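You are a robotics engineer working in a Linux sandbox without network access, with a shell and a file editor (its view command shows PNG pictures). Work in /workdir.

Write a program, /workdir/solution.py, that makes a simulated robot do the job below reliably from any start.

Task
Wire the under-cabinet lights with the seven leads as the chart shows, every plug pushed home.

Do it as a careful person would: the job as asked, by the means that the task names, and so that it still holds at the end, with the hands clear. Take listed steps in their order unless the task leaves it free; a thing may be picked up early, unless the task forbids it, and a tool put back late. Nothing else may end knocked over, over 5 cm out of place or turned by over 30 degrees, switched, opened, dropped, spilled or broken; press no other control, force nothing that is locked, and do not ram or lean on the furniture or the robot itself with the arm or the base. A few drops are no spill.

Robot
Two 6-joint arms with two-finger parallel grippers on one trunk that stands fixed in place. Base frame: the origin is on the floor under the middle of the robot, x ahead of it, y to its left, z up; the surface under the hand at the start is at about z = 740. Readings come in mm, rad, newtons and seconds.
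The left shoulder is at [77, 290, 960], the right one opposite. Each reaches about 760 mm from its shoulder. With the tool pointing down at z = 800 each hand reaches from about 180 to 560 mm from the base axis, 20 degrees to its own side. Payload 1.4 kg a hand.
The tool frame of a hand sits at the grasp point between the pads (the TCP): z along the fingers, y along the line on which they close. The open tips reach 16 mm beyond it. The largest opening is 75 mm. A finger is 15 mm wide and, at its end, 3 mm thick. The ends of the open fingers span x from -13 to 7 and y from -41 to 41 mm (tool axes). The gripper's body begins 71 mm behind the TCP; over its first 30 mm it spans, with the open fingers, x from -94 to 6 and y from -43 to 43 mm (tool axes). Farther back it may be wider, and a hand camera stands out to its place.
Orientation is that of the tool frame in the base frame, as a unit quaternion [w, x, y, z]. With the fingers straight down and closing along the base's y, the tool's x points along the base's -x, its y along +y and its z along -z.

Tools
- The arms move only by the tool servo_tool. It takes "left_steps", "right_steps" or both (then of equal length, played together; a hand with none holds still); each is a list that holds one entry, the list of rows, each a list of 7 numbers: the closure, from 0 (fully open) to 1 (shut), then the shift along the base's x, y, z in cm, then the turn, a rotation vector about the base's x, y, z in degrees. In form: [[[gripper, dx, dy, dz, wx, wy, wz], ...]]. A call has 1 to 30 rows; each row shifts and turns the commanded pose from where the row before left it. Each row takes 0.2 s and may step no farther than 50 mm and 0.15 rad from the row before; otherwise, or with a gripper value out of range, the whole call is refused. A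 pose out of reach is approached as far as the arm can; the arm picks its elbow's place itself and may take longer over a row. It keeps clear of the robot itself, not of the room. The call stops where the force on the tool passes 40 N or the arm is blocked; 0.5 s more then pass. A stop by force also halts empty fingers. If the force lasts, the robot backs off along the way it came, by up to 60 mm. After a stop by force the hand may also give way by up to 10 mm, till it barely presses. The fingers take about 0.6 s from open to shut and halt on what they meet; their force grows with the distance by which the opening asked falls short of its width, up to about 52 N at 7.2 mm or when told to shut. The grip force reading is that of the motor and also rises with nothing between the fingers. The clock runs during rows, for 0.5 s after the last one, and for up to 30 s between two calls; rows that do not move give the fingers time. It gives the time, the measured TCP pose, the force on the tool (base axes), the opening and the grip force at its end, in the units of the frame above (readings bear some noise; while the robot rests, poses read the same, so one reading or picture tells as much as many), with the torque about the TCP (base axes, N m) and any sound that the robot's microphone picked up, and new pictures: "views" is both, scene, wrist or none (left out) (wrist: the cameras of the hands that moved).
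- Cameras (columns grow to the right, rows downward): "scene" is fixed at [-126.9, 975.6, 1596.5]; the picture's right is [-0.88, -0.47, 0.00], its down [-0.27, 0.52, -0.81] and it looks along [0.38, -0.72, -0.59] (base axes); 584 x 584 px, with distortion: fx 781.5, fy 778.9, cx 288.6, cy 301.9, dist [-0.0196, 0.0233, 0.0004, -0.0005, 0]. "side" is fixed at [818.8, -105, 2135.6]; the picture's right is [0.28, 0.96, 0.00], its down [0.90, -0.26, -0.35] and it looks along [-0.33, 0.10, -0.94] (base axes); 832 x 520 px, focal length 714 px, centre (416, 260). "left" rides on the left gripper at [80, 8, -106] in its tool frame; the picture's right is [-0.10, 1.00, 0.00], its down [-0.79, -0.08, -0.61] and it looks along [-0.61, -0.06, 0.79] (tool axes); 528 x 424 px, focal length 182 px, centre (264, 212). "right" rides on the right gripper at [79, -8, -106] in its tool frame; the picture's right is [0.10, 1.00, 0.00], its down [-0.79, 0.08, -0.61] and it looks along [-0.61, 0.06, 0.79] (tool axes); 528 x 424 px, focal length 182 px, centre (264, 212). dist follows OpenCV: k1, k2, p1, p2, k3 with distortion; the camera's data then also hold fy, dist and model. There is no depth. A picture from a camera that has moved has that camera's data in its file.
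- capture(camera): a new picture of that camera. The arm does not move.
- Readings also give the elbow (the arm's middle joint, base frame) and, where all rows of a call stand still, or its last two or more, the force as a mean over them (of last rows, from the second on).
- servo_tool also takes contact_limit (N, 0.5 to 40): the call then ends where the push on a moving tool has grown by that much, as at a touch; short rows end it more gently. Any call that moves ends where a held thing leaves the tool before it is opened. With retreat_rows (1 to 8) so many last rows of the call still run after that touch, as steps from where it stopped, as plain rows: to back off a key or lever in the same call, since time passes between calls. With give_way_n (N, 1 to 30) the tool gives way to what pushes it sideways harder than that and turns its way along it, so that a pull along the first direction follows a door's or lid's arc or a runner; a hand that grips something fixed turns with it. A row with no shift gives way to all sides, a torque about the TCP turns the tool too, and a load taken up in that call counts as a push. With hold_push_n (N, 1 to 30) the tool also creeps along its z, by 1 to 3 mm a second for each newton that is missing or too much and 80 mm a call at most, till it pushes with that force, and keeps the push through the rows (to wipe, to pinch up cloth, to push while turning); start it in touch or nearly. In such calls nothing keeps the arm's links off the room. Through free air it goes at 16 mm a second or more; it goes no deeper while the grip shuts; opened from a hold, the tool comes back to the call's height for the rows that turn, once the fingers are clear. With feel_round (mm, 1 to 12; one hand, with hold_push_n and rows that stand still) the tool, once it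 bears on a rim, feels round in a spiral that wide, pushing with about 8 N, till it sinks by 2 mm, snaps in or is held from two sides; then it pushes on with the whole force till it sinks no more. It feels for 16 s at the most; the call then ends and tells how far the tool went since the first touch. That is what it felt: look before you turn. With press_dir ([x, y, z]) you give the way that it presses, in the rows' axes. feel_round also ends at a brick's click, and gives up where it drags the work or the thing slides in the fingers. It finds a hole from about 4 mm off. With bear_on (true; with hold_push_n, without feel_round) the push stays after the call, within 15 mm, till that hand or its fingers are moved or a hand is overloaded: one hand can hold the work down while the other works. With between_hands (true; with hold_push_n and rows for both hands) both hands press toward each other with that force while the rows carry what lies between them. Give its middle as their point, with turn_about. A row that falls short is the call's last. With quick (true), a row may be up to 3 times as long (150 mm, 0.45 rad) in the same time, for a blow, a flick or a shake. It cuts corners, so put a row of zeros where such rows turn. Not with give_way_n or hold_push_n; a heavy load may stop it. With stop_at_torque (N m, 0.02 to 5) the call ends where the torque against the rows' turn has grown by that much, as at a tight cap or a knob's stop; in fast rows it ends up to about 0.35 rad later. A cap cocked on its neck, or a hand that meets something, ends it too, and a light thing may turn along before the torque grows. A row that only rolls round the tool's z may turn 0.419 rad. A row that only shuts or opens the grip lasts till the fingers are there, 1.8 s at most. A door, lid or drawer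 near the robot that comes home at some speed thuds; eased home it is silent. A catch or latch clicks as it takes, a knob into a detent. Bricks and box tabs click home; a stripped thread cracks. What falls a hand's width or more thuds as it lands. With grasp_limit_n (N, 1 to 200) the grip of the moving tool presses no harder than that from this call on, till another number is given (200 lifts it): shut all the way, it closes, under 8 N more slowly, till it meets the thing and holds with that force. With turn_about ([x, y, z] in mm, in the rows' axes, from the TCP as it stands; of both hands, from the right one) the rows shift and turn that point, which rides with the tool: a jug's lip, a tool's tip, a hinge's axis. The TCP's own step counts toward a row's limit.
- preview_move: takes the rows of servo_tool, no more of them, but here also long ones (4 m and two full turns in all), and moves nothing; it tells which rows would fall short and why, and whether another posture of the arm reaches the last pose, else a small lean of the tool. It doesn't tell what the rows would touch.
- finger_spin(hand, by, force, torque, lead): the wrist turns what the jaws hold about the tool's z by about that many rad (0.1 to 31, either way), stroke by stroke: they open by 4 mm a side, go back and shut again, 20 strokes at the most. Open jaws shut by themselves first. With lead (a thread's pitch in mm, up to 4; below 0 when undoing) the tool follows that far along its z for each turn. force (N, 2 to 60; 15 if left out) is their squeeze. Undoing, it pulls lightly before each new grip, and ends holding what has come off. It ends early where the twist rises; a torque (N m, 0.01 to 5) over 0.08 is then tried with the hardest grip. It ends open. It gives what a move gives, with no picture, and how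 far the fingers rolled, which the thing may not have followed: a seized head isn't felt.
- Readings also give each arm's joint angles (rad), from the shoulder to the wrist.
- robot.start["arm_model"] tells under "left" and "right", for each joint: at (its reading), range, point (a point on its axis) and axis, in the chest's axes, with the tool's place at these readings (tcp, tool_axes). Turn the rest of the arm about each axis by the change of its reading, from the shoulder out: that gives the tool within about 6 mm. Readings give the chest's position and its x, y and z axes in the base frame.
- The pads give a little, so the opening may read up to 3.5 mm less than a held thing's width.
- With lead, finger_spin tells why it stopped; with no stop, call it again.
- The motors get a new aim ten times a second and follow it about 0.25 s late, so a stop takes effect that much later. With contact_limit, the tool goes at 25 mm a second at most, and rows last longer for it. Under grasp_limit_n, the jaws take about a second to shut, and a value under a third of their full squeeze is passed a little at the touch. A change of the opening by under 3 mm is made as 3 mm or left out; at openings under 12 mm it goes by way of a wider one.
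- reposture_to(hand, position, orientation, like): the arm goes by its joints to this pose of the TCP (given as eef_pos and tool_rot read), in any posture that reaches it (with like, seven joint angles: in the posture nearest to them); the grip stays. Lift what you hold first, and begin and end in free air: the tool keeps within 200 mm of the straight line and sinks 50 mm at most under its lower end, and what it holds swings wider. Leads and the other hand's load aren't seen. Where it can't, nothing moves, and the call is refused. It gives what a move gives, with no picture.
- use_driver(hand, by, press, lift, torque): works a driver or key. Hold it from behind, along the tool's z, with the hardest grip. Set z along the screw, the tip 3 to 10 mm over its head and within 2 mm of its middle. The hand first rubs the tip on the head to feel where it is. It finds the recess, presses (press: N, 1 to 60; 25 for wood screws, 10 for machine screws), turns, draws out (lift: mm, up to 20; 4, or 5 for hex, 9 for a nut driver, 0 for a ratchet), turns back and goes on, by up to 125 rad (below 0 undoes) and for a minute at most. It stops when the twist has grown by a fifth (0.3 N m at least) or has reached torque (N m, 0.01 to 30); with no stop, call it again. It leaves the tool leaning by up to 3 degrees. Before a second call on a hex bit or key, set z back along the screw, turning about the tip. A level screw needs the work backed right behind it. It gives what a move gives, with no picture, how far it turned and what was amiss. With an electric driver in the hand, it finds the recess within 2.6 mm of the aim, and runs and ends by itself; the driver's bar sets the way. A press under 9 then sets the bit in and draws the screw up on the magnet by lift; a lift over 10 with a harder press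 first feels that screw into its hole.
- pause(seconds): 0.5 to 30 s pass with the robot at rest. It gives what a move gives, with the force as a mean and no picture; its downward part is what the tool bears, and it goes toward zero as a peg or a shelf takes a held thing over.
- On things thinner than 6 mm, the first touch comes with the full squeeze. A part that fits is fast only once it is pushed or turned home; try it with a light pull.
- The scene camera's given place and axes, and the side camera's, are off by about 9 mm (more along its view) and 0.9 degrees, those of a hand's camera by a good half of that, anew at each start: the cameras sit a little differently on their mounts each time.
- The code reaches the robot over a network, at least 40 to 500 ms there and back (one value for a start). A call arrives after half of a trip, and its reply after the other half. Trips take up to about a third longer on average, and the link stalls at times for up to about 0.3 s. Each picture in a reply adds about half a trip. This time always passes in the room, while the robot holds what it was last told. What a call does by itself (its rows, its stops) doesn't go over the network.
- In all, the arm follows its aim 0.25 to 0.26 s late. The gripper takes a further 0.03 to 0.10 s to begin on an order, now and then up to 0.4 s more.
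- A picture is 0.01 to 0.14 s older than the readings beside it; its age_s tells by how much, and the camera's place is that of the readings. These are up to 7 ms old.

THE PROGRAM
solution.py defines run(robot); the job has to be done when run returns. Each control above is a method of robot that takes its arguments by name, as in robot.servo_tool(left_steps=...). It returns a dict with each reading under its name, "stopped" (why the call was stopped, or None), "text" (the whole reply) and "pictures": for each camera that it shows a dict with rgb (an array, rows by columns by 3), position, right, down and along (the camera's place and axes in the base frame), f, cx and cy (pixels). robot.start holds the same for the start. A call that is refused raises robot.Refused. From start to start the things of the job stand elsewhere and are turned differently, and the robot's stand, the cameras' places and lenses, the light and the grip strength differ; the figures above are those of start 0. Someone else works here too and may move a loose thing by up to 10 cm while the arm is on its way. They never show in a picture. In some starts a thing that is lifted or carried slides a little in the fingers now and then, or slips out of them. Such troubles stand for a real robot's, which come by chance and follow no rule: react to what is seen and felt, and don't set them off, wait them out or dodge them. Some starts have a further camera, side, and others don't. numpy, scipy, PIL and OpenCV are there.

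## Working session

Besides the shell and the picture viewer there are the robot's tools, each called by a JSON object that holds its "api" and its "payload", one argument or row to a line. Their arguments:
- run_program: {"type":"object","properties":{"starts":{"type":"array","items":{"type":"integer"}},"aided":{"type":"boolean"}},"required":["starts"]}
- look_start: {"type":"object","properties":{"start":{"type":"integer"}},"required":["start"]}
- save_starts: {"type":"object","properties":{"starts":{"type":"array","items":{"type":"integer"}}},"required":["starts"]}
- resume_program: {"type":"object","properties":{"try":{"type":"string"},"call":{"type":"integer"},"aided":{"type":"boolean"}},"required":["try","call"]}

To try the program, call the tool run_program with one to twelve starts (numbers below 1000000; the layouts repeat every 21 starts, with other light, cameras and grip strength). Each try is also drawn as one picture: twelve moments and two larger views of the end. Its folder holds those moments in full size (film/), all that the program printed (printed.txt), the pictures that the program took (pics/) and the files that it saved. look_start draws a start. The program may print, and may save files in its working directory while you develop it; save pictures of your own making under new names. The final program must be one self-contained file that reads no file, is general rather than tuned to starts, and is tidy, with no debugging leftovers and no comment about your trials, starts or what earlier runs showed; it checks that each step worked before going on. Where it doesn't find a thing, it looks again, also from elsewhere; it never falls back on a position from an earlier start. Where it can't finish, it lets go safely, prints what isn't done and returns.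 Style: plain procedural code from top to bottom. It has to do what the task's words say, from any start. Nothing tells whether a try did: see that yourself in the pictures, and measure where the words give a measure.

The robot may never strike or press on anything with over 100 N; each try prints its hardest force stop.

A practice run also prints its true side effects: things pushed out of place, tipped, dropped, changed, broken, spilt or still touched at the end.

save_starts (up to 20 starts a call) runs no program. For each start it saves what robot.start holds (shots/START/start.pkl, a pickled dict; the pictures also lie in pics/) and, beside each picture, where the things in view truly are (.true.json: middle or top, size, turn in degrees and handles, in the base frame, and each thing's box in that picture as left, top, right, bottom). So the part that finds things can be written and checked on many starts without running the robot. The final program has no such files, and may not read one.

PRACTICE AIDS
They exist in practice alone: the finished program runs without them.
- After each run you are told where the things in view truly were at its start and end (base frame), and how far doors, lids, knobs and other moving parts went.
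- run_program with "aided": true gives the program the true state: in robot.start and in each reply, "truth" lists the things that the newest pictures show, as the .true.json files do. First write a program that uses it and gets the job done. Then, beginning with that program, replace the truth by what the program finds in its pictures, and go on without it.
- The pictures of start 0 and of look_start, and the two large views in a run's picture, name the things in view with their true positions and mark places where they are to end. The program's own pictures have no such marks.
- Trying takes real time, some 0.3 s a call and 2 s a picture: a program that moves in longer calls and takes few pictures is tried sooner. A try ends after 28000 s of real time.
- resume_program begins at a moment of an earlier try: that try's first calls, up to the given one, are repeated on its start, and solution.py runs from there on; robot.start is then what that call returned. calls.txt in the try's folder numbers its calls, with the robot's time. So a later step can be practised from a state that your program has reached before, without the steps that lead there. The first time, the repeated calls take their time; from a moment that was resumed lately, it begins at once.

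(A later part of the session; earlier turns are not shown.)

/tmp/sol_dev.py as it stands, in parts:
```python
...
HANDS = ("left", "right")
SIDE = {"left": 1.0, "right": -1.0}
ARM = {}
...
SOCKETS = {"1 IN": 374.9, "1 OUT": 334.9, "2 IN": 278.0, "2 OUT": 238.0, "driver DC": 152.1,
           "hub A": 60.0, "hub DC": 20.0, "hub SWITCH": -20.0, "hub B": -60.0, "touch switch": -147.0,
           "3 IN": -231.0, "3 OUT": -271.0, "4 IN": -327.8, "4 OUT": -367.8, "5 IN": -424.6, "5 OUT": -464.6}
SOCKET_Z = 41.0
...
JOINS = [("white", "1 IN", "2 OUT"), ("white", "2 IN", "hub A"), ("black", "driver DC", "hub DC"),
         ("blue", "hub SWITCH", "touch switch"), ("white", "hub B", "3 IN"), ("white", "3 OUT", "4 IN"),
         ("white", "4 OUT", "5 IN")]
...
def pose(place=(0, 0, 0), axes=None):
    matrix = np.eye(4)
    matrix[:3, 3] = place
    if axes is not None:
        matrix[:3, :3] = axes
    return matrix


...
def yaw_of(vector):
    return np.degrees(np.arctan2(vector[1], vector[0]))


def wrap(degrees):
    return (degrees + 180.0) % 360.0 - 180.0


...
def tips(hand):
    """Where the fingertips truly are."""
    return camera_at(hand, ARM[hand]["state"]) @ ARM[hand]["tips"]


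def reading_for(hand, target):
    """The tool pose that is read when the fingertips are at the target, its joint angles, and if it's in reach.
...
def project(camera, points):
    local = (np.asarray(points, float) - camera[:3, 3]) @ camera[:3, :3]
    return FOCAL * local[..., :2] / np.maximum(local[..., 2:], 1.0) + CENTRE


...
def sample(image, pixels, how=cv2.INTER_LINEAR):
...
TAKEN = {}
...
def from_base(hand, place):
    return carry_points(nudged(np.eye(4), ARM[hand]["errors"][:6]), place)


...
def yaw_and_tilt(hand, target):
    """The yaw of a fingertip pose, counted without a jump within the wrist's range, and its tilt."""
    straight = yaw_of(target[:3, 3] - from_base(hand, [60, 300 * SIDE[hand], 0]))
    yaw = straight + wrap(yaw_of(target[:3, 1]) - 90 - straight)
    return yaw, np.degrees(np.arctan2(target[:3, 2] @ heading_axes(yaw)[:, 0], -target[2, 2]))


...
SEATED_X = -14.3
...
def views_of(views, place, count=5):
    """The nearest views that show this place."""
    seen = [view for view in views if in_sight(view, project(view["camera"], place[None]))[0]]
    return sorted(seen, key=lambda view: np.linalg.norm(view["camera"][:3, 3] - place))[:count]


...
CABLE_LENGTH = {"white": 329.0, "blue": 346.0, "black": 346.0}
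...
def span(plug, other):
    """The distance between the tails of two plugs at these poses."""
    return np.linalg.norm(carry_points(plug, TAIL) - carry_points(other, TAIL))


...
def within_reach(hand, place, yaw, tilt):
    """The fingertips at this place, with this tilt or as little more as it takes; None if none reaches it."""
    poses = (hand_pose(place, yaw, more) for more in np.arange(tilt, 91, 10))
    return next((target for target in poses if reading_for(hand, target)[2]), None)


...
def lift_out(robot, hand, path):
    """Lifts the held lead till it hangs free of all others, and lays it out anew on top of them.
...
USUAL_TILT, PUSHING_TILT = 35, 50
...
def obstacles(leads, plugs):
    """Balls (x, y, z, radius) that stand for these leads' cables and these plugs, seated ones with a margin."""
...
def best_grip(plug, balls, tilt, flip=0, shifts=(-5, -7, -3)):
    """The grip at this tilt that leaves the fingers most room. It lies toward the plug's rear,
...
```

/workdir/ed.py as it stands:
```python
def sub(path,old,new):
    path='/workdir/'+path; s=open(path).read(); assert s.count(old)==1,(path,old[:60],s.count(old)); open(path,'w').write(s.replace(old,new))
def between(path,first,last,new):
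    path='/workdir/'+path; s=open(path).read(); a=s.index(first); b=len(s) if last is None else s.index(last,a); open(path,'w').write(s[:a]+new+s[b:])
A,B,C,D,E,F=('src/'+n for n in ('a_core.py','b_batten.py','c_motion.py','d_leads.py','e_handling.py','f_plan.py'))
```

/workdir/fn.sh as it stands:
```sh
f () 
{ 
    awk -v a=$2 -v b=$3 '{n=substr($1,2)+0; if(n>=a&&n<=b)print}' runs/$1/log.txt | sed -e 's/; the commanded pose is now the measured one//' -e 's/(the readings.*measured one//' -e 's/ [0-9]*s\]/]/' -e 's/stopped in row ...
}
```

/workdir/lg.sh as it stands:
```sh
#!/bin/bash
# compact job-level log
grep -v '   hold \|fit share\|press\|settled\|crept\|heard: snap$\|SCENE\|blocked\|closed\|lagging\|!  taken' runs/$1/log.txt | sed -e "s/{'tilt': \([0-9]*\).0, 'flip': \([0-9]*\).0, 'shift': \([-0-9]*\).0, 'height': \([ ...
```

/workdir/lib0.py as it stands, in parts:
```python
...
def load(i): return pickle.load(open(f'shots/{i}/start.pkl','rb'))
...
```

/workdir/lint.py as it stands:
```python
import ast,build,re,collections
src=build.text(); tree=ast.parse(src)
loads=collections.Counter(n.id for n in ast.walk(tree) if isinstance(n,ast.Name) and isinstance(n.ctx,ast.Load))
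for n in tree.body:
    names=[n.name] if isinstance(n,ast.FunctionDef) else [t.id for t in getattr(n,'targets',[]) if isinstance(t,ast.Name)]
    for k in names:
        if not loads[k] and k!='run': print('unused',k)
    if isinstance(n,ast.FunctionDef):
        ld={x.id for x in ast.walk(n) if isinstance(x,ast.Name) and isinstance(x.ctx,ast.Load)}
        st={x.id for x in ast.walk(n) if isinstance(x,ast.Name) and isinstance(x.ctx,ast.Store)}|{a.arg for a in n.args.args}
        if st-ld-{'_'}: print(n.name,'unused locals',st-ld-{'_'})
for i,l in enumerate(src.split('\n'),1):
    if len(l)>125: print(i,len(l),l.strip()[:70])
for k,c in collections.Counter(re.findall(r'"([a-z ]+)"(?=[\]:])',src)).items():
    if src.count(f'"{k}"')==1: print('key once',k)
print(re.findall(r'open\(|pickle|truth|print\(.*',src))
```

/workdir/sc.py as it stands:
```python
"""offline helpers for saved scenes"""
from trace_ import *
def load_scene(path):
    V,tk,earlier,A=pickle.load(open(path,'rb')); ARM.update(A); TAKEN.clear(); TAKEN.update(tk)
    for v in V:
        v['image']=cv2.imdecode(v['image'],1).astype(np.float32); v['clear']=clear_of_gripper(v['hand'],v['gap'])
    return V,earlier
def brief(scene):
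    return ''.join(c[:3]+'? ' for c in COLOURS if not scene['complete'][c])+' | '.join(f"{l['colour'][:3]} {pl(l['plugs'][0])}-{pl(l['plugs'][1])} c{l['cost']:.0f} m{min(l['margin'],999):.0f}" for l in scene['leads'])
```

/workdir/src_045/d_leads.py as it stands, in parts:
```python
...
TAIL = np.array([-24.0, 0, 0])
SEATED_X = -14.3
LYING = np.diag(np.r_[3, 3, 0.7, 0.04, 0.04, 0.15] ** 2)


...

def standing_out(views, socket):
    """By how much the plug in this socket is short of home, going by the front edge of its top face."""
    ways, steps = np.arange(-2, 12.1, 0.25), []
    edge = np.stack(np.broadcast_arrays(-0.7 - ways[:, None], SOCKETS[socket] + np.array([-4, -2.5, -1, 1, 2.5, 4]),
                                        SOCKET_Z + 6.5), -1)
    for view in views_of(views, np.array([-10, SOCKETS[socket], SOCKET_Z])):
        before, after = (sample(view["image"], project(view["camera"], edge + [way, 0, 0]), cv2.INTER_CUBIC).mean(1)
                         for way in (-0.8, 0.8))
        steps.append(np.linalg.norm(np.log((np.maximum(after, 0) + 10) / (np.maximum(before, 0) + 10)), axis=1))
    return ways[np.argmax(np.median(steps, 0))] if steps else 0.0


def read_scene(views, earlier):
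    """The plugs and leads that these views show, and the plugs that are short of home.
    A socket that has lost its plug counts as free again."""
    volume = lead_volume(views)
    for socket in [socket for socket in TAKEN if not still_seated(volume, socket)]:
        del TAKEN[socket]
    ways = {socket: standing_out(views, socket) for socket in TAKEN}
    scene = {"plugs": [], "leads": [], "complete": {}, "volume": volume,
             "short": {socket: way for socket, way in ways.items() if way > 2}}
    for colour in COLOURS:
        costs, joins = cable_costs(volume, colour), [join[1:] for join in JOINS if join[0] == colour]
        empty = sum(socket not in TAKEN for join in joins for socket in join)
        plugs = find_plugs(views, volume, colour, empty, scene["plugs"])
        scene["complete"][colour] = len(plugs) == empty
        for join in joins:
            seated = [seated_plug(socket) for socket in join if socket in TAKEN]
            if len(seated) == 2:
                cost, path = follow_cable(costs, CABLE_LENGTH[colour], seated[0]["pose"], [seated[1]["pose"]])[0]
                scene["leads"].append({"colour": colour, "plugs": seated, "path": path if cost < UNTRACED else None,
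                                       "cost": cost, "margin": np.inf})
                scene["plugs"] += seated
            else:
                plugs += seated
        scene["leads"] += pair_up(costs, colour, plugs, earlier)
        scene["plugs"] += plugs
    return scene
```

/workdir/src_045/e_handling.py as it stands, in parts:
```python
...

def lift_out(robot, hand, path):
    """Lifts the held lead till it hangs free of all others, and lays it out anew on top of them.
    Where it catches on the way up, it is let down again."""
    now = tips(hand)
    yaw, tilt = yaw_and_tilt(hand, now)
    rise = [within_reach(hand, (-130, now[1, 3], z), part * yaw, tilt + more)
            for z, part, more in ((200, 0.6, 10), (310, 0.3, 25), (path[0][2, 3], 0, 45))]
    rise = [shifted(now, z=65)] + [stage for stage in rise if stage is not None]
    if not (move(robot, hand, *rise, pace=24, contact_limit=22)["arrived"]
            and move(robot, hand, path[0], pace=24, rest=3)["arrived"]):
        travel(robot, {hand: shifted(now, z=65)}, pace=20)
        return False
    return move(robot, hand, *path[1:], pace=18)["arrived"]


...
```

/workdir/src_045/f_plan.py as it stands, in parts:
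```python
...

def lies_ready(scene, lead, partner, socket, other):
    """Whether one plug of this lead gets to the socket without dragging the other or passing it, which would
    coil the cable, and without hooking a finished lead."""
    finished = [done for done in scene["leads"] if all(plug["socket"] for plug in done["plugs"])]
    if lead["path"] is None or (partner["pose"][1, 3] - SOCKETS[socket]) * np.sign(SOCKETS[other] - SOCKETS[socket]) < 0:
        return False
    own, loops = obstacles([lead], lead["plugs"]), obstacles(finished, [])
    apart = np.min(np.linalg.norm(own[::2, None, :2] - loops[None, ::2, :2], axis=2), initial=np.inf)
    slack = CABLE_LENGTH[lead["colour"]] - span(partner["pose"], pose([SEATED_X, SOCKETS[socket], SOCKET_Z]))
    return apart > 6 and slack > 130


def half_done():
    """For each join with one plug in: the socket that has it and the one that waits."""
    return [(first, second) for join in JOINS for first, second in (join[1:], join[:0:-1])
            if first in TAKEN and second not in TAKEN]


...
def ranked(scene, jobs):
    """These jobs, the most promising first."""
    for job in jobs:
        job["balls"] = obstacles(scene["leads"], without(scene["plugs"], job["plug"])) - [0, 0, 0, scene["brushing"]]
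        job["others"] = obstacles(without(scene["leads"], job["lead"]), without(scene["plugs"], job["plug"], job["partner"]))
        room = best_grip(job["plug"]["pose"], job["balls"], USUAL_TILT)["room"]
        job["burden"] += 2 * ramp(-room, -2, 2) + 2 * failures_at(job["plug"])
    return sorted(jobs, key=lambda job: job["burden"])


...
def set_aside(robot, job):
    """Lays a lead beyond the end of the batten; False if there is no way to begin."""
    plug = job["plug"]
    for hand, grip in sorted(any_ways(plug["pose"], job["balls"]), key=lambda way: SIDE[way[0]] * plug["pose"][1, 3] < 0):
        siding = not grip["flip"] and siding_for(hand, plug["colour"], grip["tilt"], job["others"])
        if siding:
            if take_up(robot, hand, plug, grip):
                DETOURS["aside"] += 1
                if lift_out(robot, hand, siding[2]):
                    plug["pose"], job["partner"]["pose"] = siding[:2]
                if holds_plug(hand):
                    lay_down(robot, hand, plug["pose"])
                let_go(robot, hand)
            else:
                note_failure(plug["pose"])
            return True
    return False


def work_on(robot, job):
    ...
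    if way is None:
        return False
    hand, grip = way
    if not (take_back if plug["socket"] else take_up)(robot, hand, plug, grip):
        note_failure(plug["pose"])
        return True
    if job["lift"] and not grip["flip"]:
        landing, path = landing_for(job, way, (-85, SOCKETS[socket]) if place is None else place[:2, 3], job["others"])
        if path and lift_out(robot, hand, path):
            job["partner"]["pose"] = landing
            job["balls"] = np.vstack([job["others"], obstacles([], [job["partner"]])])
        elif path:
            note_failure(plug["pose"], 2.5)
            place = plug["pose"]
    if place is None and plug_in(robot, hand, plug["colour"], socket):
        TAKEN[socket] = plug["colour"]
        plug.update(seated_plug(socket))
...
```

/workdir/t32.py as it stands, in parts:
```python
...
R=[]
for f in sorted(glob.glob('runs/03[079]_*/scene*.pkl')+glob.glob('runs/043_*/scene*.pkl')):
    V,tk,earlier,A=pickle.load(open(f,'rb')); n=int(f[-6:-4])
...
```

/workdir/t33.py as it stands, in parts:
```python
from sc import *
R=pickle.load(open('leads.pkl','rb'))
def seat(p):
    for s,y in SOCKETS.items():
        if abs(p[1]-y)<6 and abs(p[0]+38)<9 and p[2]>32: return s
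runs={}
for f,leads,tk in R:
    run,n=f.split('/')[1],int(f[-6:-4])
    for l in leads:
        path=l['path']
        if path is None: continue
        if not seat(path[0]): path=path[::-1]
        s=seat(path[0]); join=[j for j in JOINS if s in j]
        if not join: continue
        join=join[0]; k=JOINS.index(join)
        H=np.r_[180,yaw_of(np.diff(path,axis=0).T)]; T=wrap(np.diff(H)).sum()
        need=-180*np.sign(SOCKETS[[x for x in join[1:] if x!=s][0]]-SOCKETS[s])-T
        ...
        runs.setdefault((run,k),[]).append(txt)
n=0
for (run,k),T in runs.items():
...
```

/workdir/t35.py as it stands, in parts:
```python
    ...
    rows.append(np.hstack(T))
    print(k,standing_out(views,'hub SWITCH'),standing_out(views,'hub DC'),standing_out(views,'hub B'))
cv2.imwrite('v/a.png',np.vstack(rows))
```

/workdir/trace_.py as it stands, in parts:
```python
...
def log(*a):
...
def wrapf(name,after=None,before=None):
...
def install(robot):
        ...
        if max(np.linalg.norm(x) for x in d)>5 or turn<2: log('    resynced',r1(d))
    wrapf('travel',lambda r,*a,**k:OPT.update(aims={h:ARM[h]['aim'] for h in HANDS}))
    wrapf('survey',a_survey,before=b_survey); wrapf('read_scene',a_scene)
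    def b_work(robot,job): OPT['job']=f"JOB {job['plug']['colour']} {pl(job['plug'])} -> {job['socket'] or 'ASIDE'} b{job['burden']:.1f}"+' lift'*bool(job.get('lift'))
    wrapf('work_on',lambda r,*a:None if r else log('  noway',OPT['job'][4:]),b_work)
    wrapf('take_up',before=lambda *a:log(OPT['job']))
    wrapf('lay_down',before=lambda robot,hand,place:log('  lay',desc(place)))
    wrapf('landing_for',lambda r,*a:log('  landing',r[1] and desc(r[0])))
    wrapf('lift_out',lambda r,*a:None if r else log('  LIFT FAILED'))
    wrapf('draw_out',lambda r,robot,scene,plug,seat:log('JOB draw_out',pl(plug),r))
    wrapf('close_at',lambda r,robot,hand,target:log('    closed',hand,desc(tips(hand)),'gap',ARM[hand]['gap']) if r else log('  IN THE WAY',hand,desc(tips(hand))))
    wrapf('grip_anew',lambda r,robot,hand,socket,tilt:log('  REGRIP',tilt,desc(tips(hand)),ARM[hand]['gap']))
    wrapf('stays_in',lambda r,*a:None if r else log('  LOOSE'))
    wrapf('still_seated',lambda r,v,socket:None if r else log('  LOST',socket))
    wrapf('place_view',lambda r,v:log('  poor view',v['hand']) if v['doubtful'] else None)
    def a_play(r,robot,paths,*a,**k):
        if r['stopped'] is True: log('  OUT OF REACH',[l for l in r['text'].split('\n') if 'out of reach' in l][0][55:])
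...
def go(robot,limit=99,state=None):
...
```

View /workdir/v/a.png

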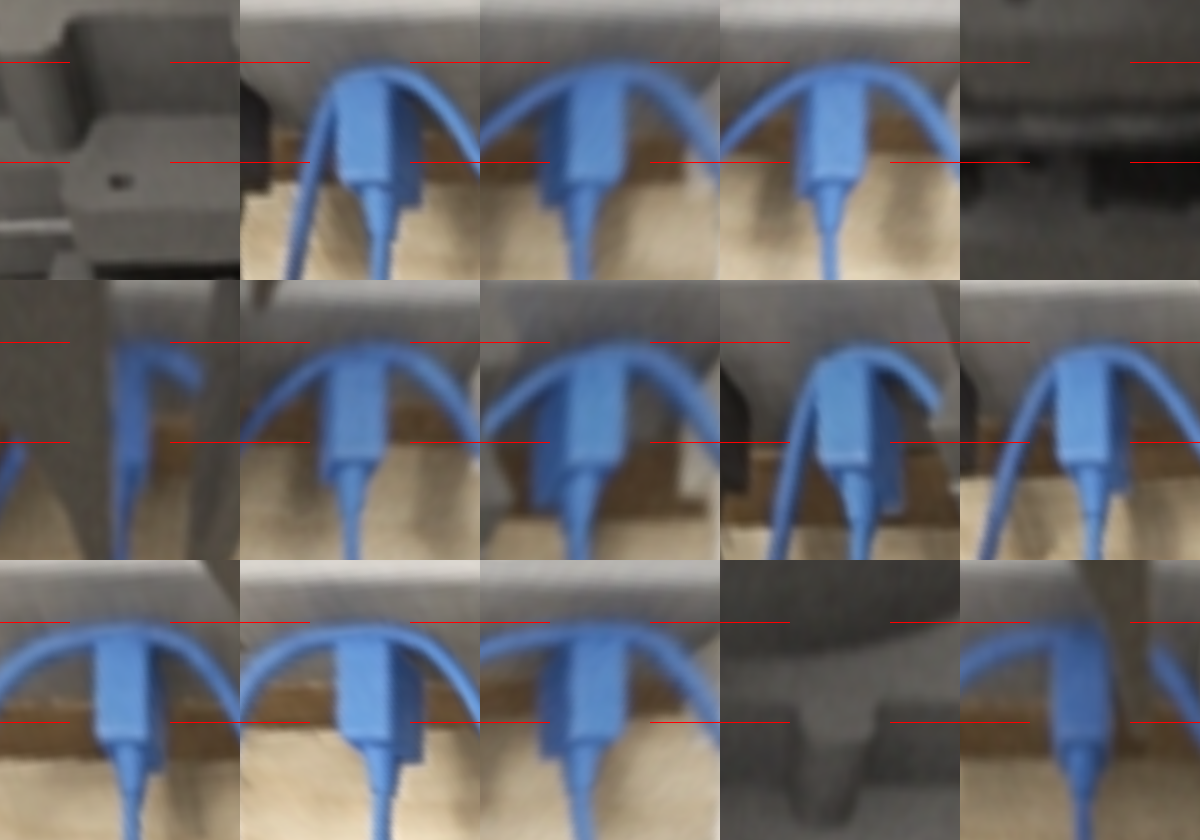

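```bash
cd /workdir; cat > t36.py <<'EOF'
"""rectified patches round each seated plug, for trying depth measures"""
from sc import *
import glob
out=[]; X=np.arange(6,-44.01,-.25); Y=np.array([-5.5,-4.5,-3.5,3.5,4.5,5.5])
def patches(V,s):
    P=[]
    for v in views_of(V,np.array([-10,SOCKETS[s],SOCKET_Z]),5):
        P.append([sample(v['image'],project(v['camera'],np.stack(np.broadcast_arrays(X[:,None],SOCKETS[s]+Y,SOCKET_Z+z),-1)),cv2.INTER_CUBIC).mean(1) for z in (6.5,-6.5)])
    return np.array(P,np.float32)
for f in sorted(glob.glob('runs/03[079]_*/scene*.pkl')+glob.glob('runs/04[13]_*/scene*.pkl')):
    n=int(f[-6:-4])
    if n%2 and not('039_start73' in f and n>=20) and '041' not in f: continue
    V,e=load_scene(f)
    for s in TAKEN: out.append((f,s,TAKEN[s],patches(V,s),'041' in f or('039_start73' in f and s=='2 OUT')))
V=pickle.load(open('v98.pkl','rb'))
for k in (0,5,10): out.append(('98','hub SWITCH','blue',patches([v for n,v in V[k:k+5]],'hub SWITCH'),True))
pickle.dump(out,open('depth2.pkl','wb')); print(len(out))
EOF
timeout 570 python t36.py
cat > t37.py <<'EOF'
import pickle,numpy as np
np.set_printoptions(suppress=True,linewidth=200,precision=2)
D=[d for d in pickle.load(open('depth2.pkl','rb')) if len(d[3])]; X=np.arange(6,-44.01,-.25); W=np.arange(-2,12.01,.25)
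def step(P,level,x,h=3):
    i=np.rint((6-(x-W))*4).astype(int); L=np.log(np.maximum(P[:,level],0)+10); return L[:,i-h]-L[:,i+h]
def est(P,kind):
    top=step(P,0,-25.7); bot=step(P,1,-25.7)
    if kind=='front': sc=np.median(np.linalg.norm(step(P,0,-.7),axis=-1),0)
    if kind=='top': sc=np.median(top.mean(-1),0)
    if kind=='bot': sc=np.median(np.linalg.norm(bot,axis=-1),0)
    if kind=='both': sc=np.median(np.log((np.maximum(top.mean(-1),0)+.02)*(np.linalg.norm(bot,axis=-1)+.1)),0)
    if kind=='topm': sc=np.log(np.maximum(top.mean(-1),0)+.02).mean(0)
    return W[np.argmax(sc)]
for kind in('front','top','topm','bot','both'):
  for bad in (False,True):
    print(kind,bad,*[(lambda r:f"{c} n{len(r)} {np.percentile(r,[0,5,50,95,100])} >2:{(r>2).sum()} >3:{(r>3).sum()}")(np.array([est(P,kind) for f,s,col,P,b in D if col==c and b==bad]or[0])) for c in('white','blue','black')])
  print('   98',[est(P,kind) for f,s,col,P,b in D if f=='98'])
EOF
python t37.py
```

```text
2382
front False white n1868 [-1.5 -0.5  0.   0.5  1.5] >2:0 >3:0 blue n288 [-0.75 -0.25  0.25  0.75  1.75] >2:0 >3:0 black n68 [-1.   -0.5   0.    0.75  1.  ] >2:0 >3:0
front True white n143 [ 1.75  3.75  5.    7.5  10.25] >2:142 >3:139 blue n14 [0.   0.49 8.38 9.18 9.5 ] >2:11 >3:11 black n1 [5.75 5.75 5.75 5.75 5.75] >2:1 >3:1
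   98 [np.float64(1.0), np.float64(0.75), np.float64(0.0)]
top False white n1868 [-0.5   0.    0.75  1.5   8.25] >2:11 >3:1 blue n288 [-1.   -0.66  0.    0.75  1.5 ] >2:0 >3:0 black n68 [-1.   -0.75 -0.25  0.91  1.75] >2:0 >3:0
top True white n143 [-2.    4.28  6.   11.5  12.  ] >2:141 >3:141 blue n14 [ 3.75  3.91  8.5   9.51 10.  ] >2:14 >3:14 black n1 [5. 5. 5. 5. 5.] >2:1 >3:1
   98 [np.float64(4.0), np.float64(4.25), np.float64(3.75)]
topm False white n1868 [-0.5   0.    0.5   1.25  2.25] >2:1 >3:0 blue n288 [-1.   -0.75 -0.25  0.5   1.5 ] >2:0 >3:0 black n68 [-1.   -1.   -0.5   0.57  1.  ] >2:0 >3:0
topm True white n143 [-2.    4.28  5.75 11.68 12.  ] >2:141 >3:141 blue n14 [3.5  3.66 8.62 9.25 9.25] >2:14 >3:14 black n1 [4.75 4.75 4.75 4.75 4.75] >2:1 >3:1
   98 [np.float64(3.75), np.float64(4.25), np.float64(3.5)]
bot False white n1868 [-2.   -2.   -0.75  6.5  12.  ] >2:156 >3:152 blue n288 [-2.   -1.75 -1.25  1.24  9.  ] >2:14 >3:12 black n68 [-2.   -1.91 -1.25 -0.34  5.75] >2:2 >3:2
bot True white n143 [-2.   -1.5   4.    7.18 12.  ] >2:101 >3:95 blue n14 [2.25 2.58 7.12 7.84 8.  ] >2:14 >3:11 black n1 [4. 4. 4. 4. 4.] >2:1 >3:1
   98 [np.float64(2.75), np.float64(2.75), np.float64(2.25)]
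both False white n1868 [-1.5  -0.25  0.25  1.    2.  ] >2:0 >3:0 blue n288 [-1.25 -1.   -0.25  0.41  1.25] >2:0 >3:0 black n68 [-1.5  -1.16 -0.5   0.16  0.5 ] >2:0 >3:0
both True white n143 [-2.    4.25  5.5  11.25 12.  ] >2:141 >3:141 blue n14 [3.25 3.25 8.   9.18 9.5 ] >2:14 >3:14 black n1 [4.75 4.75 4.75 4.75 4.75] >2:1 >3:1
   98 [np.float64(3.25), np.float64(4.0), np.float64(3.25)]
```

```bash
cd /workdir; python - <<'EOF'
import sys; sys.argv=['x']
exec(open('t33.py').read().split('runs={}')[0])
T=[]
for f,leads,tk in R:
    for l in leads:
        path=l['path']
        if path is None: continue
        if not seat(path[0]): path=path[::-1]
        s=seat(path[0]); join=[j for j in JOINS if s in j]
        if not join or seat(path[-1]): continue
        H=np.r_[180,yaw_of(np.diff(path,axis=0).T)]; need=-180*np.sign(SOCKETS[[x for x in join[0][1:] if x!=s][0]]-SOCKETS[s])-wrap(np.diff(H)).sum()
        if 140<abs(need)<340 and '043' not in f:
            print(f,s,round(need),l['cost']); n=int(f[-6:-4]); c=int(1680-(SOCKETS[s]+690)/1.5*2)
            T.append(np.hstack([cv2.imread(f[:-6]+'%02d.png'%k)[:380,c-210:c+210] for k in (n,n+1,n+2)]))
cv2.imwrite('v/a.png',np.vstack(T))
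print(np.round(ARM.get('left',{}).get('model',{}).get('range',[]),2)); load_scene('runs/043_start77/scene11.pkl'); print(ARM['left']['model']['range'])
EOF
```

```text
runs/030_start35/scene10.pkl touch switch -276 52.15790464370754
runs/037_start45/scene09.pkl hub SWITCH 320 78.9564024123405
runs/037_start50/scene16.pkl hub DC -148 71.90849120002191
runs/039_start77/scene10.pkl touch switch -255 59.46362102499005
[]
[[-2.58309, 3.01942], [-1.53589, 2.05949], [0.0, 0.0], [0.03491, 3.05433], [-1.53589, 1.53589], [0.03491, 3.10669], [-2.05949, 2.05949]]
```

View /workdir/v/a.png

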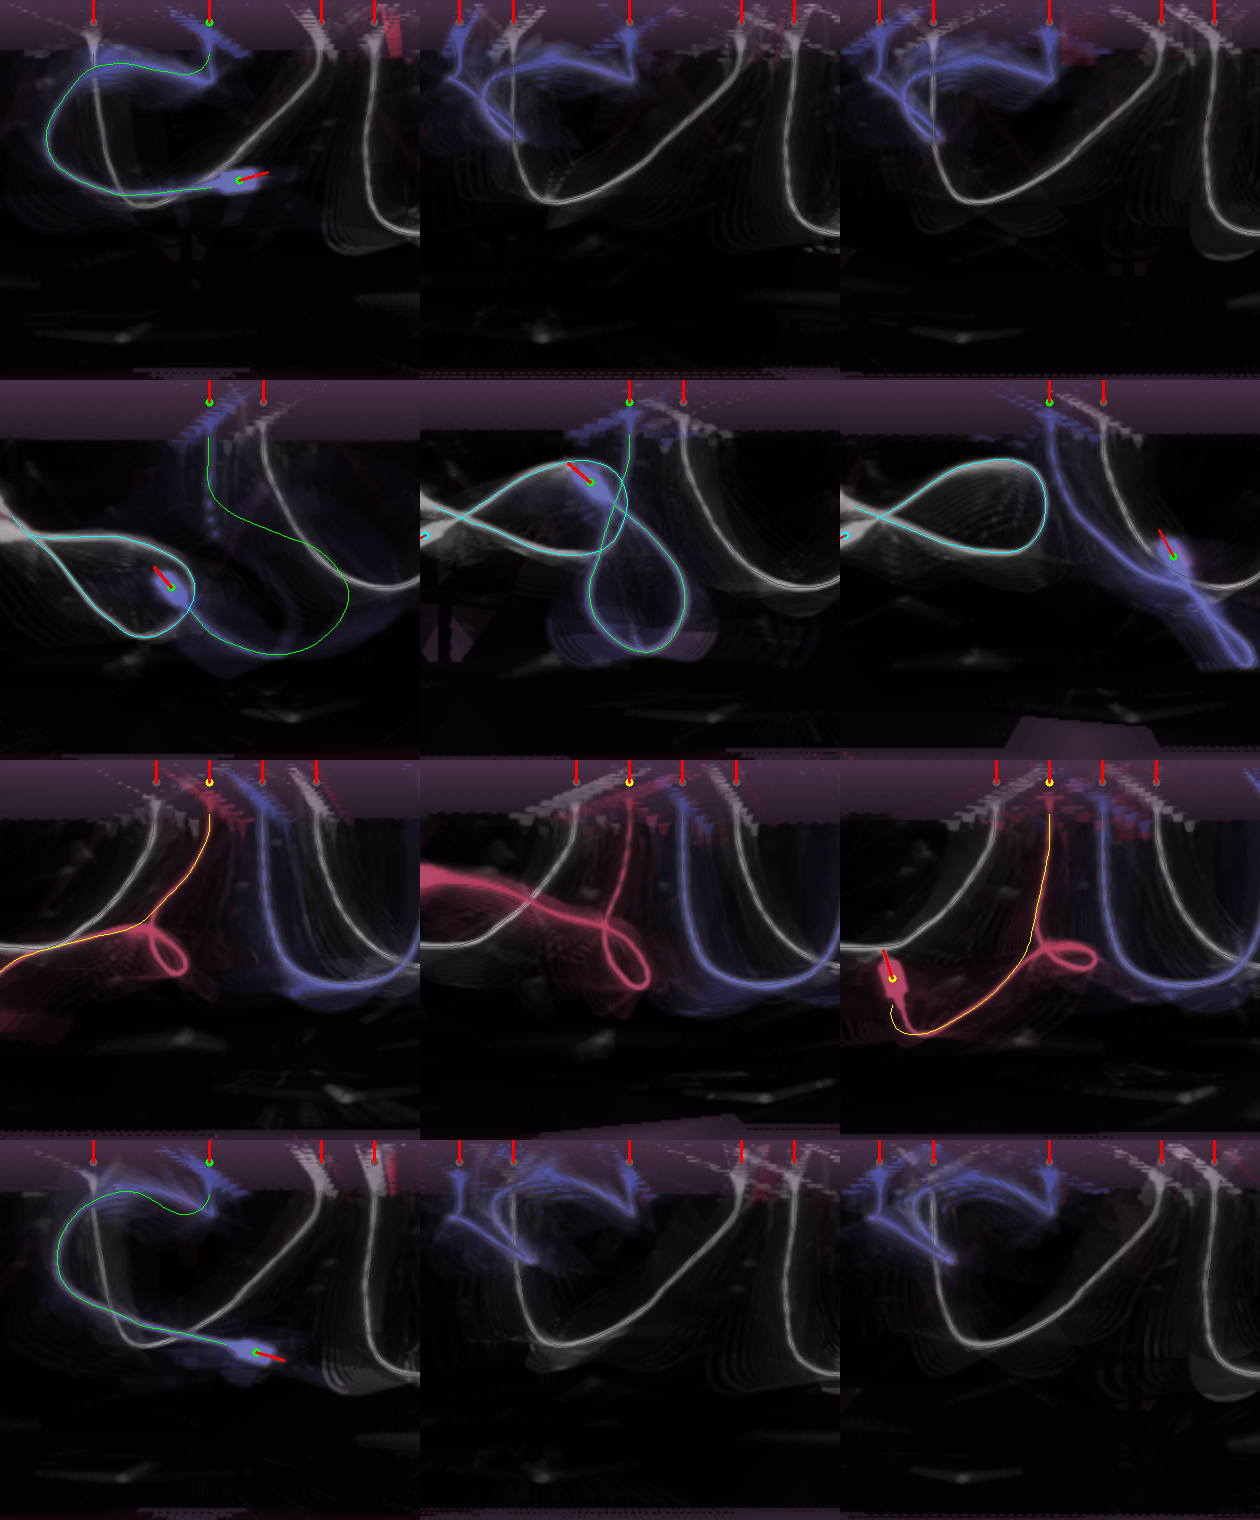

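```bash
cd /workdir; cat > t38.py <<'EOF'
"""t38.py scene.pkl... : crops of the nearest views round a place"""
from sc import *
import sys
x,y=float(sys.argv[1]),float(sys.argv[2]); rows=[]
for f in sys.argv[3:]:
    V,e=load_scene(f); T=[]
    for v in views_of(V,np.array([x,y,20.]),4):
        u=project(v['camera'],np.array([[x,y,20.]]))[0]
        t=cv2.getRectSubPix(v['image'].astype(np.uint8),(160,150),tuple(map(float,u)))
        T.append(cv2.resize(t,(400,375),interpolation=cv2.INTER_CUBIC)[::-1,::-1,::-1])
    rows.append(np.hstack(T+[0*T[0]]*(4-len(T))))
cv2.imwrite('v/a.png',np.vstack(rows))
EOF
python t38.py -100 -80 runs/043_start77/scene1[012].pkl; source fn.sh; f 043_start77 266 317 150 | grep -v "press\|settled\|crept"
```

```text
[266] SCENE 10  
[266] JOB blue (-93,31,6 72d s1.56 t0.41) -> touch switch b0.6 lift
[267]     fit share 0.62 moved [0.4, -0.1, -0.2, 0.4, 0.2, 2.5] [-92.4, 31.2, 6.2] ypr [74.2, -0.5, -2.8] 
[273]     closed right [-94.5, 27.0, 4.0] ypr [-105.6, -34.7, 179.8]
[273]   take right {'tilt': 35.0, 'flip': 0.0, 'shift': -5.0, 'height': 3.0, 'gap': 27.0, 'room': 4.0, 'worth': 4.0} [-5.1, -0.0, 0.8] ang 35.2
[273]   landing [-165.0, -42.0, 7.0] ypr [45.0, -0.0, 0.0]
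[277]     hold [-5.1, -0.0, 0.8] ang 35.2 -> [-5.4, 0.0, 0.5] ang 35.7 [-130.3, -145.2, 56.2] ypr [0.0, -30.0, 0.1] 
[287]   !  heard: snap
[290]   plug_in touch switch ok
[299] SCENE 11  blu (-133,-171,8 -82d s1.39 t0.61)-touch switch c66 m999
[299] JOB blue (-133,-171,8 -82d s1.39 t0.61) -> hub SWITCH b2.0
[300]     fit share 0.79 moved [0.1, 0.4, 0.2, -0.6, 1.8, -0.9] [-132.7, -171.0, 8.5] ypr [-82.4, 0.7, -1.2] 
[306]     closed right [-129.9, -176.1, 7.5] ypr [97.5, -0.5, 179.6] gap 12.9
[306]   take right {'tilt': 0.0, 'flip': 0.0, 'shift': 6.0, 'height': 3.0, 'gap': 21.0, 'room': 1.2, 'worth': -2.9} gap 12.9 [5.4, -0.0, -1.1] ang -0.
[306]   lay [-160.0, -11.4, 7.0] ypr [0.0, -0.0, 0.0]
[317] SCENE 12  blu (-141,-147,7 33d s1.40 t0.56)-touch switch c107 m999
[317] JOB blue (-141,-147,7 33d s1.40 t0.56) -> hub SWITCH b0.7
```

View /workdir/v/a.png

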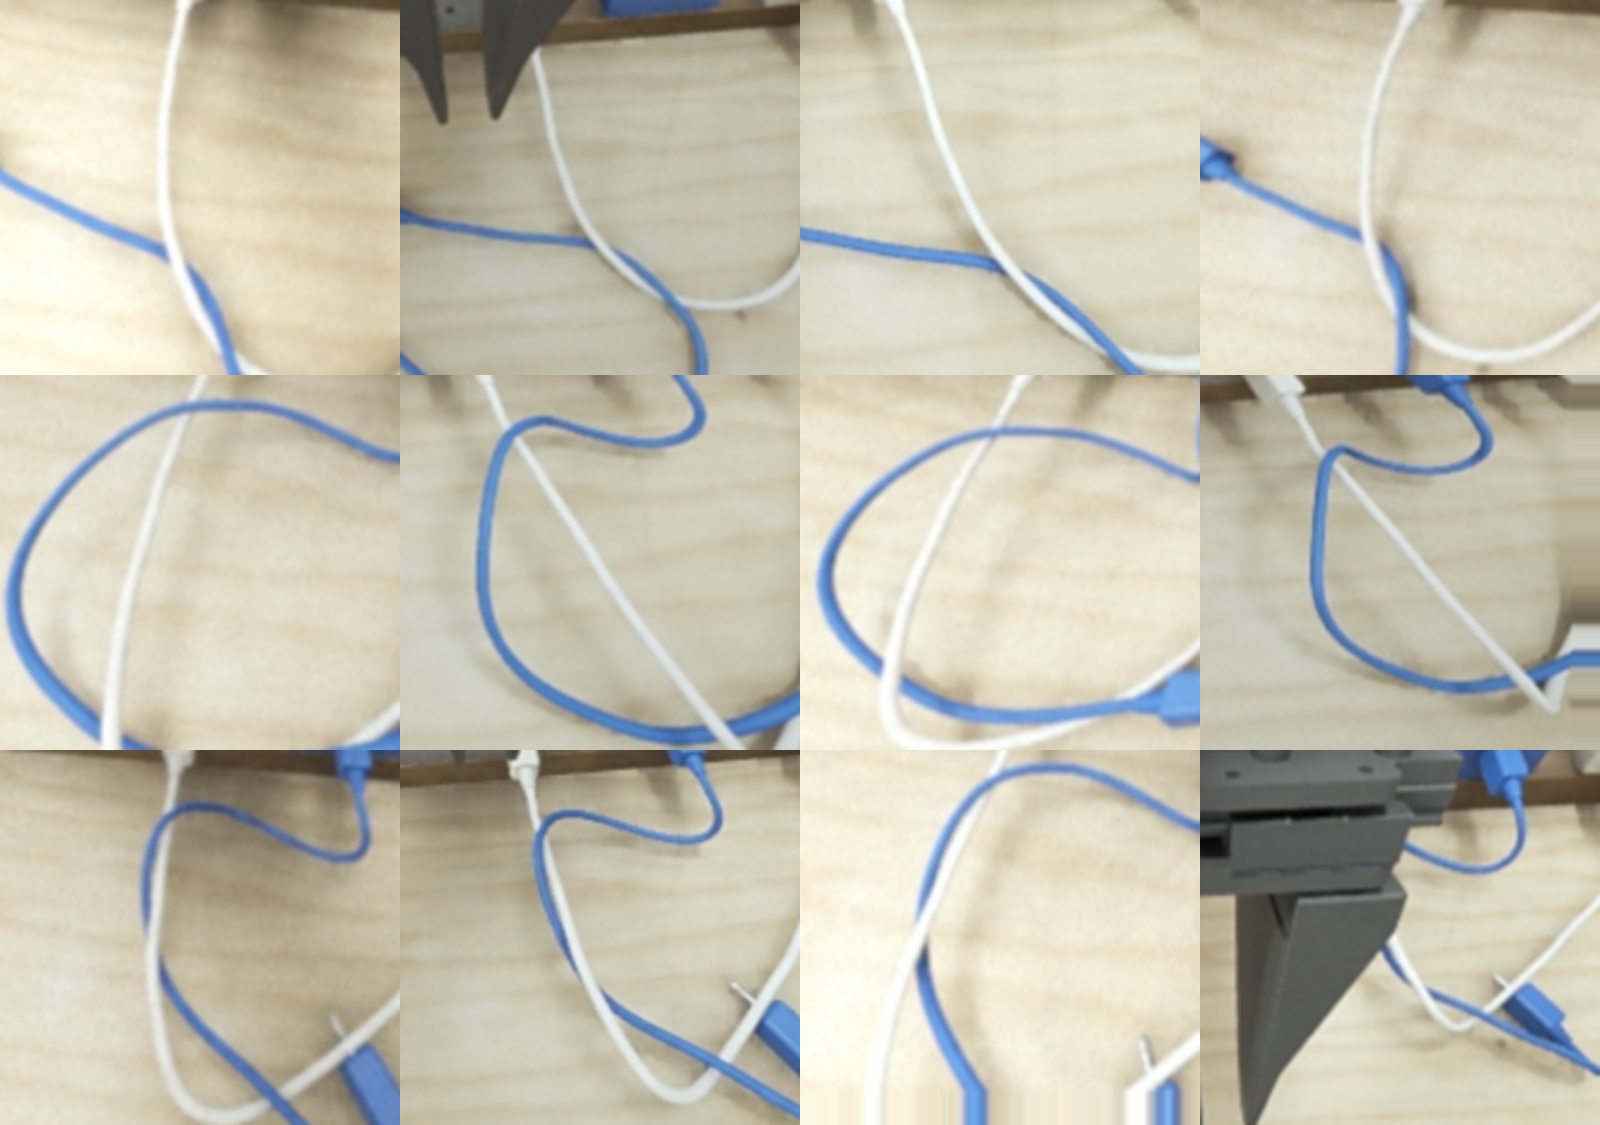

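```bash
cd /workdir
PYTHONPATH=/workdir python - <<'EOF'
from ed import *
between(D,'def standing_out','def read_scene','''def edge_steps(view, socket, x, across):
    """How the colours change across an edge of a seated plug's top face, for each way that it may stand out."""
    edge = np.stack(np.broadcast_arrays(x - WAYS_OUT[:, None], SOCKETS[socket] + np.r_[across, -across], SOCKET_Z + 6.5), -1)
    before, after = (sample(view["image"], project(view["camera"], edge + [way, 0, 0]), cv2.INTER_CUBIC).mean(1)
                     for way in (-0.8, 0.8))
    return np.log((np.maximum(after, 0) + 10) / (np.maximum(before, 0) + 10))


def standing_out(views, socket):
    """By how much the plug in this socket is short of home, going by the front edge of its top face,
    or else by the rear one, since a cable of its own colour may fill the gap before it."""
    near = views_of(views, np.array([-10, SOCKETS[socket], SOCKET_Z]))
    if not near:
        return 0.0
    front = [np.linalg.norm(edge_steps(view, socket, -0.7, np.array([1, 2.5, 4])), axis=1) for view in near]
    rear = [edge_steps(view, socket, -26.0, np.array([3.5, 4.5, 5.5])).mean(1) for view in near]
    way = WAYS_OUT[np.argmax(np.median(front, 0))]
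    return way if way > MOST_OUT else WAYS_OUT[np.argmax(np.log(np.maximum(rear, 0) + 0.02).mean(0))]


''')
sub(D,'if way > 2}}','if way > MOST_OUT}}')
sub(D,'SEATED_X = -14.3\n','SEATED_X = -14.3\nWAYS_OUT, MOST_OUT = np.arange(-2, 12.1, 0.25), 2.0\n')
sub(E,'''def lift_out(robot, hand, path):
    """Lifts the held lead till it hangs free of all others, and lays it out anew on top of them.
    Where it catches on the way up, it is let down again."""
    now = tips(hand)
    yaw, tilt = yaw_and_tilt(hand, now)
    rise = [within_reach(hand, (-130, now[1, 3], z), part * yaw, tilt + more)
            for z, part, more in ((200, 0.6, 10), (310, 0.3, 25), (path[0][2, 3], 0, 45))]
''','''def lift_out(robot, hand, path, threaded=False):
    """Lifts the held lead till it hangs free of all others, and lays it out anew on top of them. If it may be
    threaded through a finished loop, it goes higher than that can follow. Where it catches, it is let down again."""
    now = tips(hand)
    yaw, tilt = yaw_and_tilt(hand, now)
    stages = [(200, 0.6, 10), (310, 0.3, 25), (path[0][2, 3], 0, 45)] + [(path[0][2, 3] + 160, 0, 45)] * threaded
    rise = [within_reach(hand, (-130, now[1, 3], z), part * yaw, tilt + more) for z, part, more in stages]
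''')
between(F,'def lies_ready','def half_done','''def meets_loop(scene, lead):
    """Whether this lead touches or crosses the loop of a finished one, or might."""
    finished = [done for done in scene["leads"] if all(plug["socket"] for plug in done["plugs"])]
    own, loops = obstacles([lead], lead["plugs"]), obstacles(finished, [])
    apart = np.min(np.linalg.norm(own[::2, None, :2] - loops[None, ::2, :2], axis=2), initial=np.inf)
    return bool(apart <= (150 if lead["path"] is None else 6))


def lies_ready(scene, lead, partner, socket, other):
    """Whether one plug of this lead gets to the socket without dragging the other or passing it, which would
    coil the cable, and without hooking a finished lead."""
    if lead["path"] is None or (partner["pose"][1, 3] - SOCKETS[socket]) * np.sign(SOCKETS[other] - SOCKETS[socket]) < 0:
        return False
    slack = CABLE_LENGTH[lead["colour"]] - span(partner["pose"], pose([SEATED_X, SOCKETS[socket], SOCKET_Z]))
    return slack > 130 and not meets_loop(scene, lead)


''')
sub(F,'''        room = best_grip(job["plug"]["pose"], job["balls"], USUAL_TILT)["room"]
''','''        job["threaded"] = meets_loop(scene, job["lead"])
        room = best_grip(job["plug"]["pose"], job["balls"], USUAL_TILT)["room"]
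''')
sub(F,'if lift_out(robot, hand, siding[2]):','if lift_out(robot, hand, siding[2], job["threaded"]):')
sub(F,'if path and lift_out(robot, hand, path):','if path and lift_out(robot, hand, path, job["threaded"]):')
sub('trace_.py',"wrapf('lift_out',lambda r,*a:None if r else log('  LIFT FAILED'))","wrapf('lift_out',lambda r,*a:log('  LIFT',('ok' if r else 'FAILED'),'HIGH'*(len(a)>3 and a[3])))")
EOF
python lint.py; cat > t39.py <<'EOF'
from sc import *
load_scene('runs/043_start77/scene10.pkl')
V=pickle.load(open('v98.pkl','rb'))
for k in (0,5,10): print([standing_out([v for n,v in V[k:k+5]],s) for s in ('hub SWITCH','hub DC','hub B')])
for hand in HANDS:
    for tilt in (45,80):
        print(hand,tilt,[(y,(lambda t:None if t is None else round(yaw_and_tilt(hand,t)[1]))(within_reach(hand,(-130,y,601),0,tilt))) for y in range(-600,601,100)])
EOF
python t39.py
```

```text
key once axis
key once point
key once at
key once tcp
key once range
key once chest position
key once down
key once along
key once position
key once rgb
key once views
['print("Not done: the batten with the lights wasn\'t found; no lead is plugged in.")', 'print(f"Not done: the {colour} lead from {first} to {second}.")']
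[np.float64(3.75), np.float64(-0.25), np.float64(0.75)]
[np.float64(4.0), np.float64(0.0), np.float64(1.5)]
[np.float64(3.5), np.float64(2.5), np.float64(0.5)]
left 45 [(-600, None), (-500, None), (-400, None), (-300, None), (-200, None), (-100, None), (0, None), (100, 85), (200, 85), (300, 85), (400, 85), (500, None), (600, None)]
left 80 [(-600, None), (-500, None), (-400, None), (-300, None), (-200, None), (-100, None), (0, 90), (100, 90), (200, 80), (300, 80), (400, 90), (500, 90), (600, None)]
right 45 [(-600, None), (-500, 85), (-400, 85), (-300, 85), (-200, 85), (-100, None), (0, None), (100, None), (200, None), (300, None), (400, None), (500, None), (600, None)]
right 80 [(-600, 90), (-500, 90), (-400, 80), (-300, 80), (-200, 90), (-100, 90), (0, None), (100, None), (200, None), (300, None), (400, None), (500, None), (600, None)]
```

```bash
cd /workdir; PYTHONPATH=/workdir python - <<'EOF'
from ed import *
sub(E,'''    stages = [(200, 0.6, 10), (310, 0.3, 25), (path[0][2, 3], 0, 45)] + [(path[0][2, 3] + 160, 0, 45)] * threaded
    rise = [within_reach(hand, (-130, now[1, 3], z), part * yaw, tilt + more) for z, part, more in stages]
''','''    rise = [within_reach(hand, (-130, now[1, 3], z), part * yaw, tilt + more)
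            for z, part, more in ((200, 0.6, 10), (310, 0.3, 25), (path[0][2, 3], 0, 45))]
    if threaded:
        inward = np.linspace(now[1, 3], from_base(hand, [400, 300 * SIDE[hand], 740])[1], 7)
        tops = (within_reach(hand, (-160, y, path[0][2, 3] + 160), 0, 80) for y in inward)
        rise.append(next((top for top in tops if top is not None), None))
''')
EOF
cat > t39.py <<'EOF'
from sc import *
load_scene('runs/043_start77/scene10.pkl')
for hand in HANDS:
    for x in (-130,-160,-190):
        print(hand,x,[(y,(lambda t:None if t is None else (round(yaw_and_tilt(hand,t)[1]),np.round(reading_for(hand,t)[1][[1,2,3]],1).tolist()))(within_reach(hand,(x,y,601),0,80))) for y in range(-500,501,100) if y*SIDE[hand]>-101])
EOF
python t39.py
cat > solution.py <<'EOF'
import sys; sys.path.insert(0,'/workdir')
import trace_ as T
def run(robot): T.go(robot,limit=5,state='/workdir/runs/043_start77/state259.pkl')
EOF
```

```text
left -130 [(-100, None), (0, (90, [0.0, 1.0, 0.6])), (100, (90, [-0.2, 1.2, 0.6])), (200, (80, [-0.2, 0.9, 1.0])), (300, (80, [-0.2, 0.9, 1.1])), (400, (90, [-0.2, 1.2, 0.6])), (500, (90, [0.1, 0.9, 0.6]))]
left -160 [(-100, None), (0, (90, [-0.0, 1.0, 0.6])), (100, (90, [-0.3, 1.3, 0.7])), (200, (80, [-0.2, 1.0, 1.1])), (300, (80, [-0.2, 0.9, 1.1])), (400, (90, [-0.3, 1.2, 0.7])), (500, (90, [0.0, 1.0, 0.7]))]
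left -190 [(-100, None), (0, (90, [-0.0, 1.1, 0.7])), (100, (90, [-0.3, 1.3, 0.7])), (200, (80, [-0.3, 1.0, 1.1])), (300, (80, [-0.3, 1.0, 1.2])), (400, (90, [-0.3, 1.3, 0.7])), (500, (90, [0.0, 1.0, 0.7]))]
right -130 [(-500, (90, [-0.2, 1.3, 0.5])), (-400, (80, [-0.2, 1.0, 1.0])), (-300, (80, [-0.2, 1.0, 1.0])), (-200, (90, [-0.2, 1.3, 0.5])), (-100, (90, [0.1, 1.0, 0.5])), (0, None), (100, None)]
right -160 [(-500, (90, [-0.3, 1.3, 0.6])), (-400, (80, [-0.3, 1.0, 1.0])), (-300, (80, [-0.3, 1.0, 1.0])), (-200, (90, [-0.3, 1.3, 0.6])), (-100, (90, [-0.0, 1.1, 0.5])), (0, None), (100, None)]
right -190 [(-500, (90, [-0.4, 1.4, 0.6])), (-400, (80, [-0.3, 1.0, 1.1])), (-300, (80, [-0.3, 1.0, 1.1])), (-200, (90, [-0.3, 1.3, 0.6])), (-100, (90, [-0.0, 1.1, 0.5])), (0, None), (100, None)]
```

{"api": "resume_program", "payload": {
  "try": "043_start77",
  "call": 259
}}

```text
start 77: the program ran to its end; ended at 1104 s after 158 calls; force stops 0; side effects: none; picture: runs/046_start77/film.png
truly, at the start (base frame, mm): white lead middle [321.0, 316.0, 743.0]; white plug middle [408.0, 373.0, 747.0], turned -74.0 degrees; white plug middle [425.0, 315.0, 747.0], turned -74.0 degrees; white lead middle [307.0, 205.0, 743.0]; white plug middle [395.0, 265.0, 747.0], turned -72.0 degrees; white plug middle [412.0, 207.0, 747.0], turned -72.0 degrees; blue lead middle [294.0, 111.0, 744.0]; blue plug middle [403.0, 146.0, 747.0], turned -84.0 degrees; blue plug middle [393.0, 101.0, 747.0], turned -79.0 degrees; white lead middle [325.0, 40.0, 744.0]; white plug middle [430.0, 32.0, 747.0], turned -109.0 degrees; white plug middle [406.0, -24.0, 747.0], turned -111.0 degrees; white lead middle [308.0, -45.0, 743.0]; white plug middle [410.0, -75.0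, 747.0], turned -124.0 degrees; white plug middle [377.0, -125.0, 747.0], turned -124.0 degrees; black lead middle [317.0, -223.0, 743.0]
truly, at the end (base frame, mm): white lead middle [403.0, 364.0, 760.0]; white plug middle [497.0, 430.0, 782.0], turned -90.0 degrees; white plug middle [497.0, 293.0, 782.0], turned -90.0 degrees; white lead middle [411.0, 223.0, 763.0]; white plug middle [497.0, 333.0, 782.0], turned -90.0 degrees; white plug middle [497.0, 115.0, 782.0], turned -90.0 degrees; blue lead middle [400.0, -39.0, 761.0]; blue plug middle [499.0, 35.0, 782.0], turned -90.0 degrees; blue plug middle [499.0, -92.0, 782.0], turned -90.0 degrees; white lead middle [409.0, -75.0, 769.0]; white plug middle [497.0, -5.0, 782.0], turned -90.0 degrees; white plug middle [496.0, -175.0, 782.0], turned -92.0 degrees; white lead middle [398.0, -247.0, 761.0]; white plug middle [497.0, -216.0, 782.0], turned -90.0 degrees; white plug middle [497.0, -273.0, 782.0], turned -90.0 degrees; black lead middle [359.0, 57.0, 752.0]
taken 13 scenes 5 real 544
```

```bash
cd /workdir; ./lg.sh 046_start77 | cut -c1-300; python - <<'EOF'
import cv2,numpy as np
I=[cv2.imread(f'runs/046_start77/scene{n:02}.png')[:400,560:1080] for n in (1,2,3)]
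cv2.imwrite('v/a.png',np.hstack(I))
EOF
```

```text
; resynced [[-0.2, -0.1, -0.2, 0.1, 0.3, 0.1], [0.8, -0.2, 1.2, -0.0, 0.1, 0.1]] 
266 blue (-93,31,6 72d) -> touch switch lift ; r ; land [-165.0, -42.0 45d] ; LIFT ok HIGH ; REGRIP 50 [-24.4, -145.8, 37.7] ypr [-179.7, -50.1, 179.7] 13.1 ; OK ; resynced [[-0.6, -0.2, -0.2, -0.1, -0.1, -0.2], [-1.3, 1.4, -1.4, 0.0, 0.1, -0.3]] 
308 blue (-171,-55,6 51d) -> hub SWITCH ; l ; OK 
335 white (-97,152,7 18d) -> hub A ; l ; OK 
363 white (-111,207,7 48d) -> 2 IN ; l ; OK 
392 black (-138,-569,7 -11d) -> hub DC lift ; r t40 f0 s-5 h3.0 g27 r4.0 ; land [-165.0, 80.0 45d] ; LIFT ok ; OK 
```

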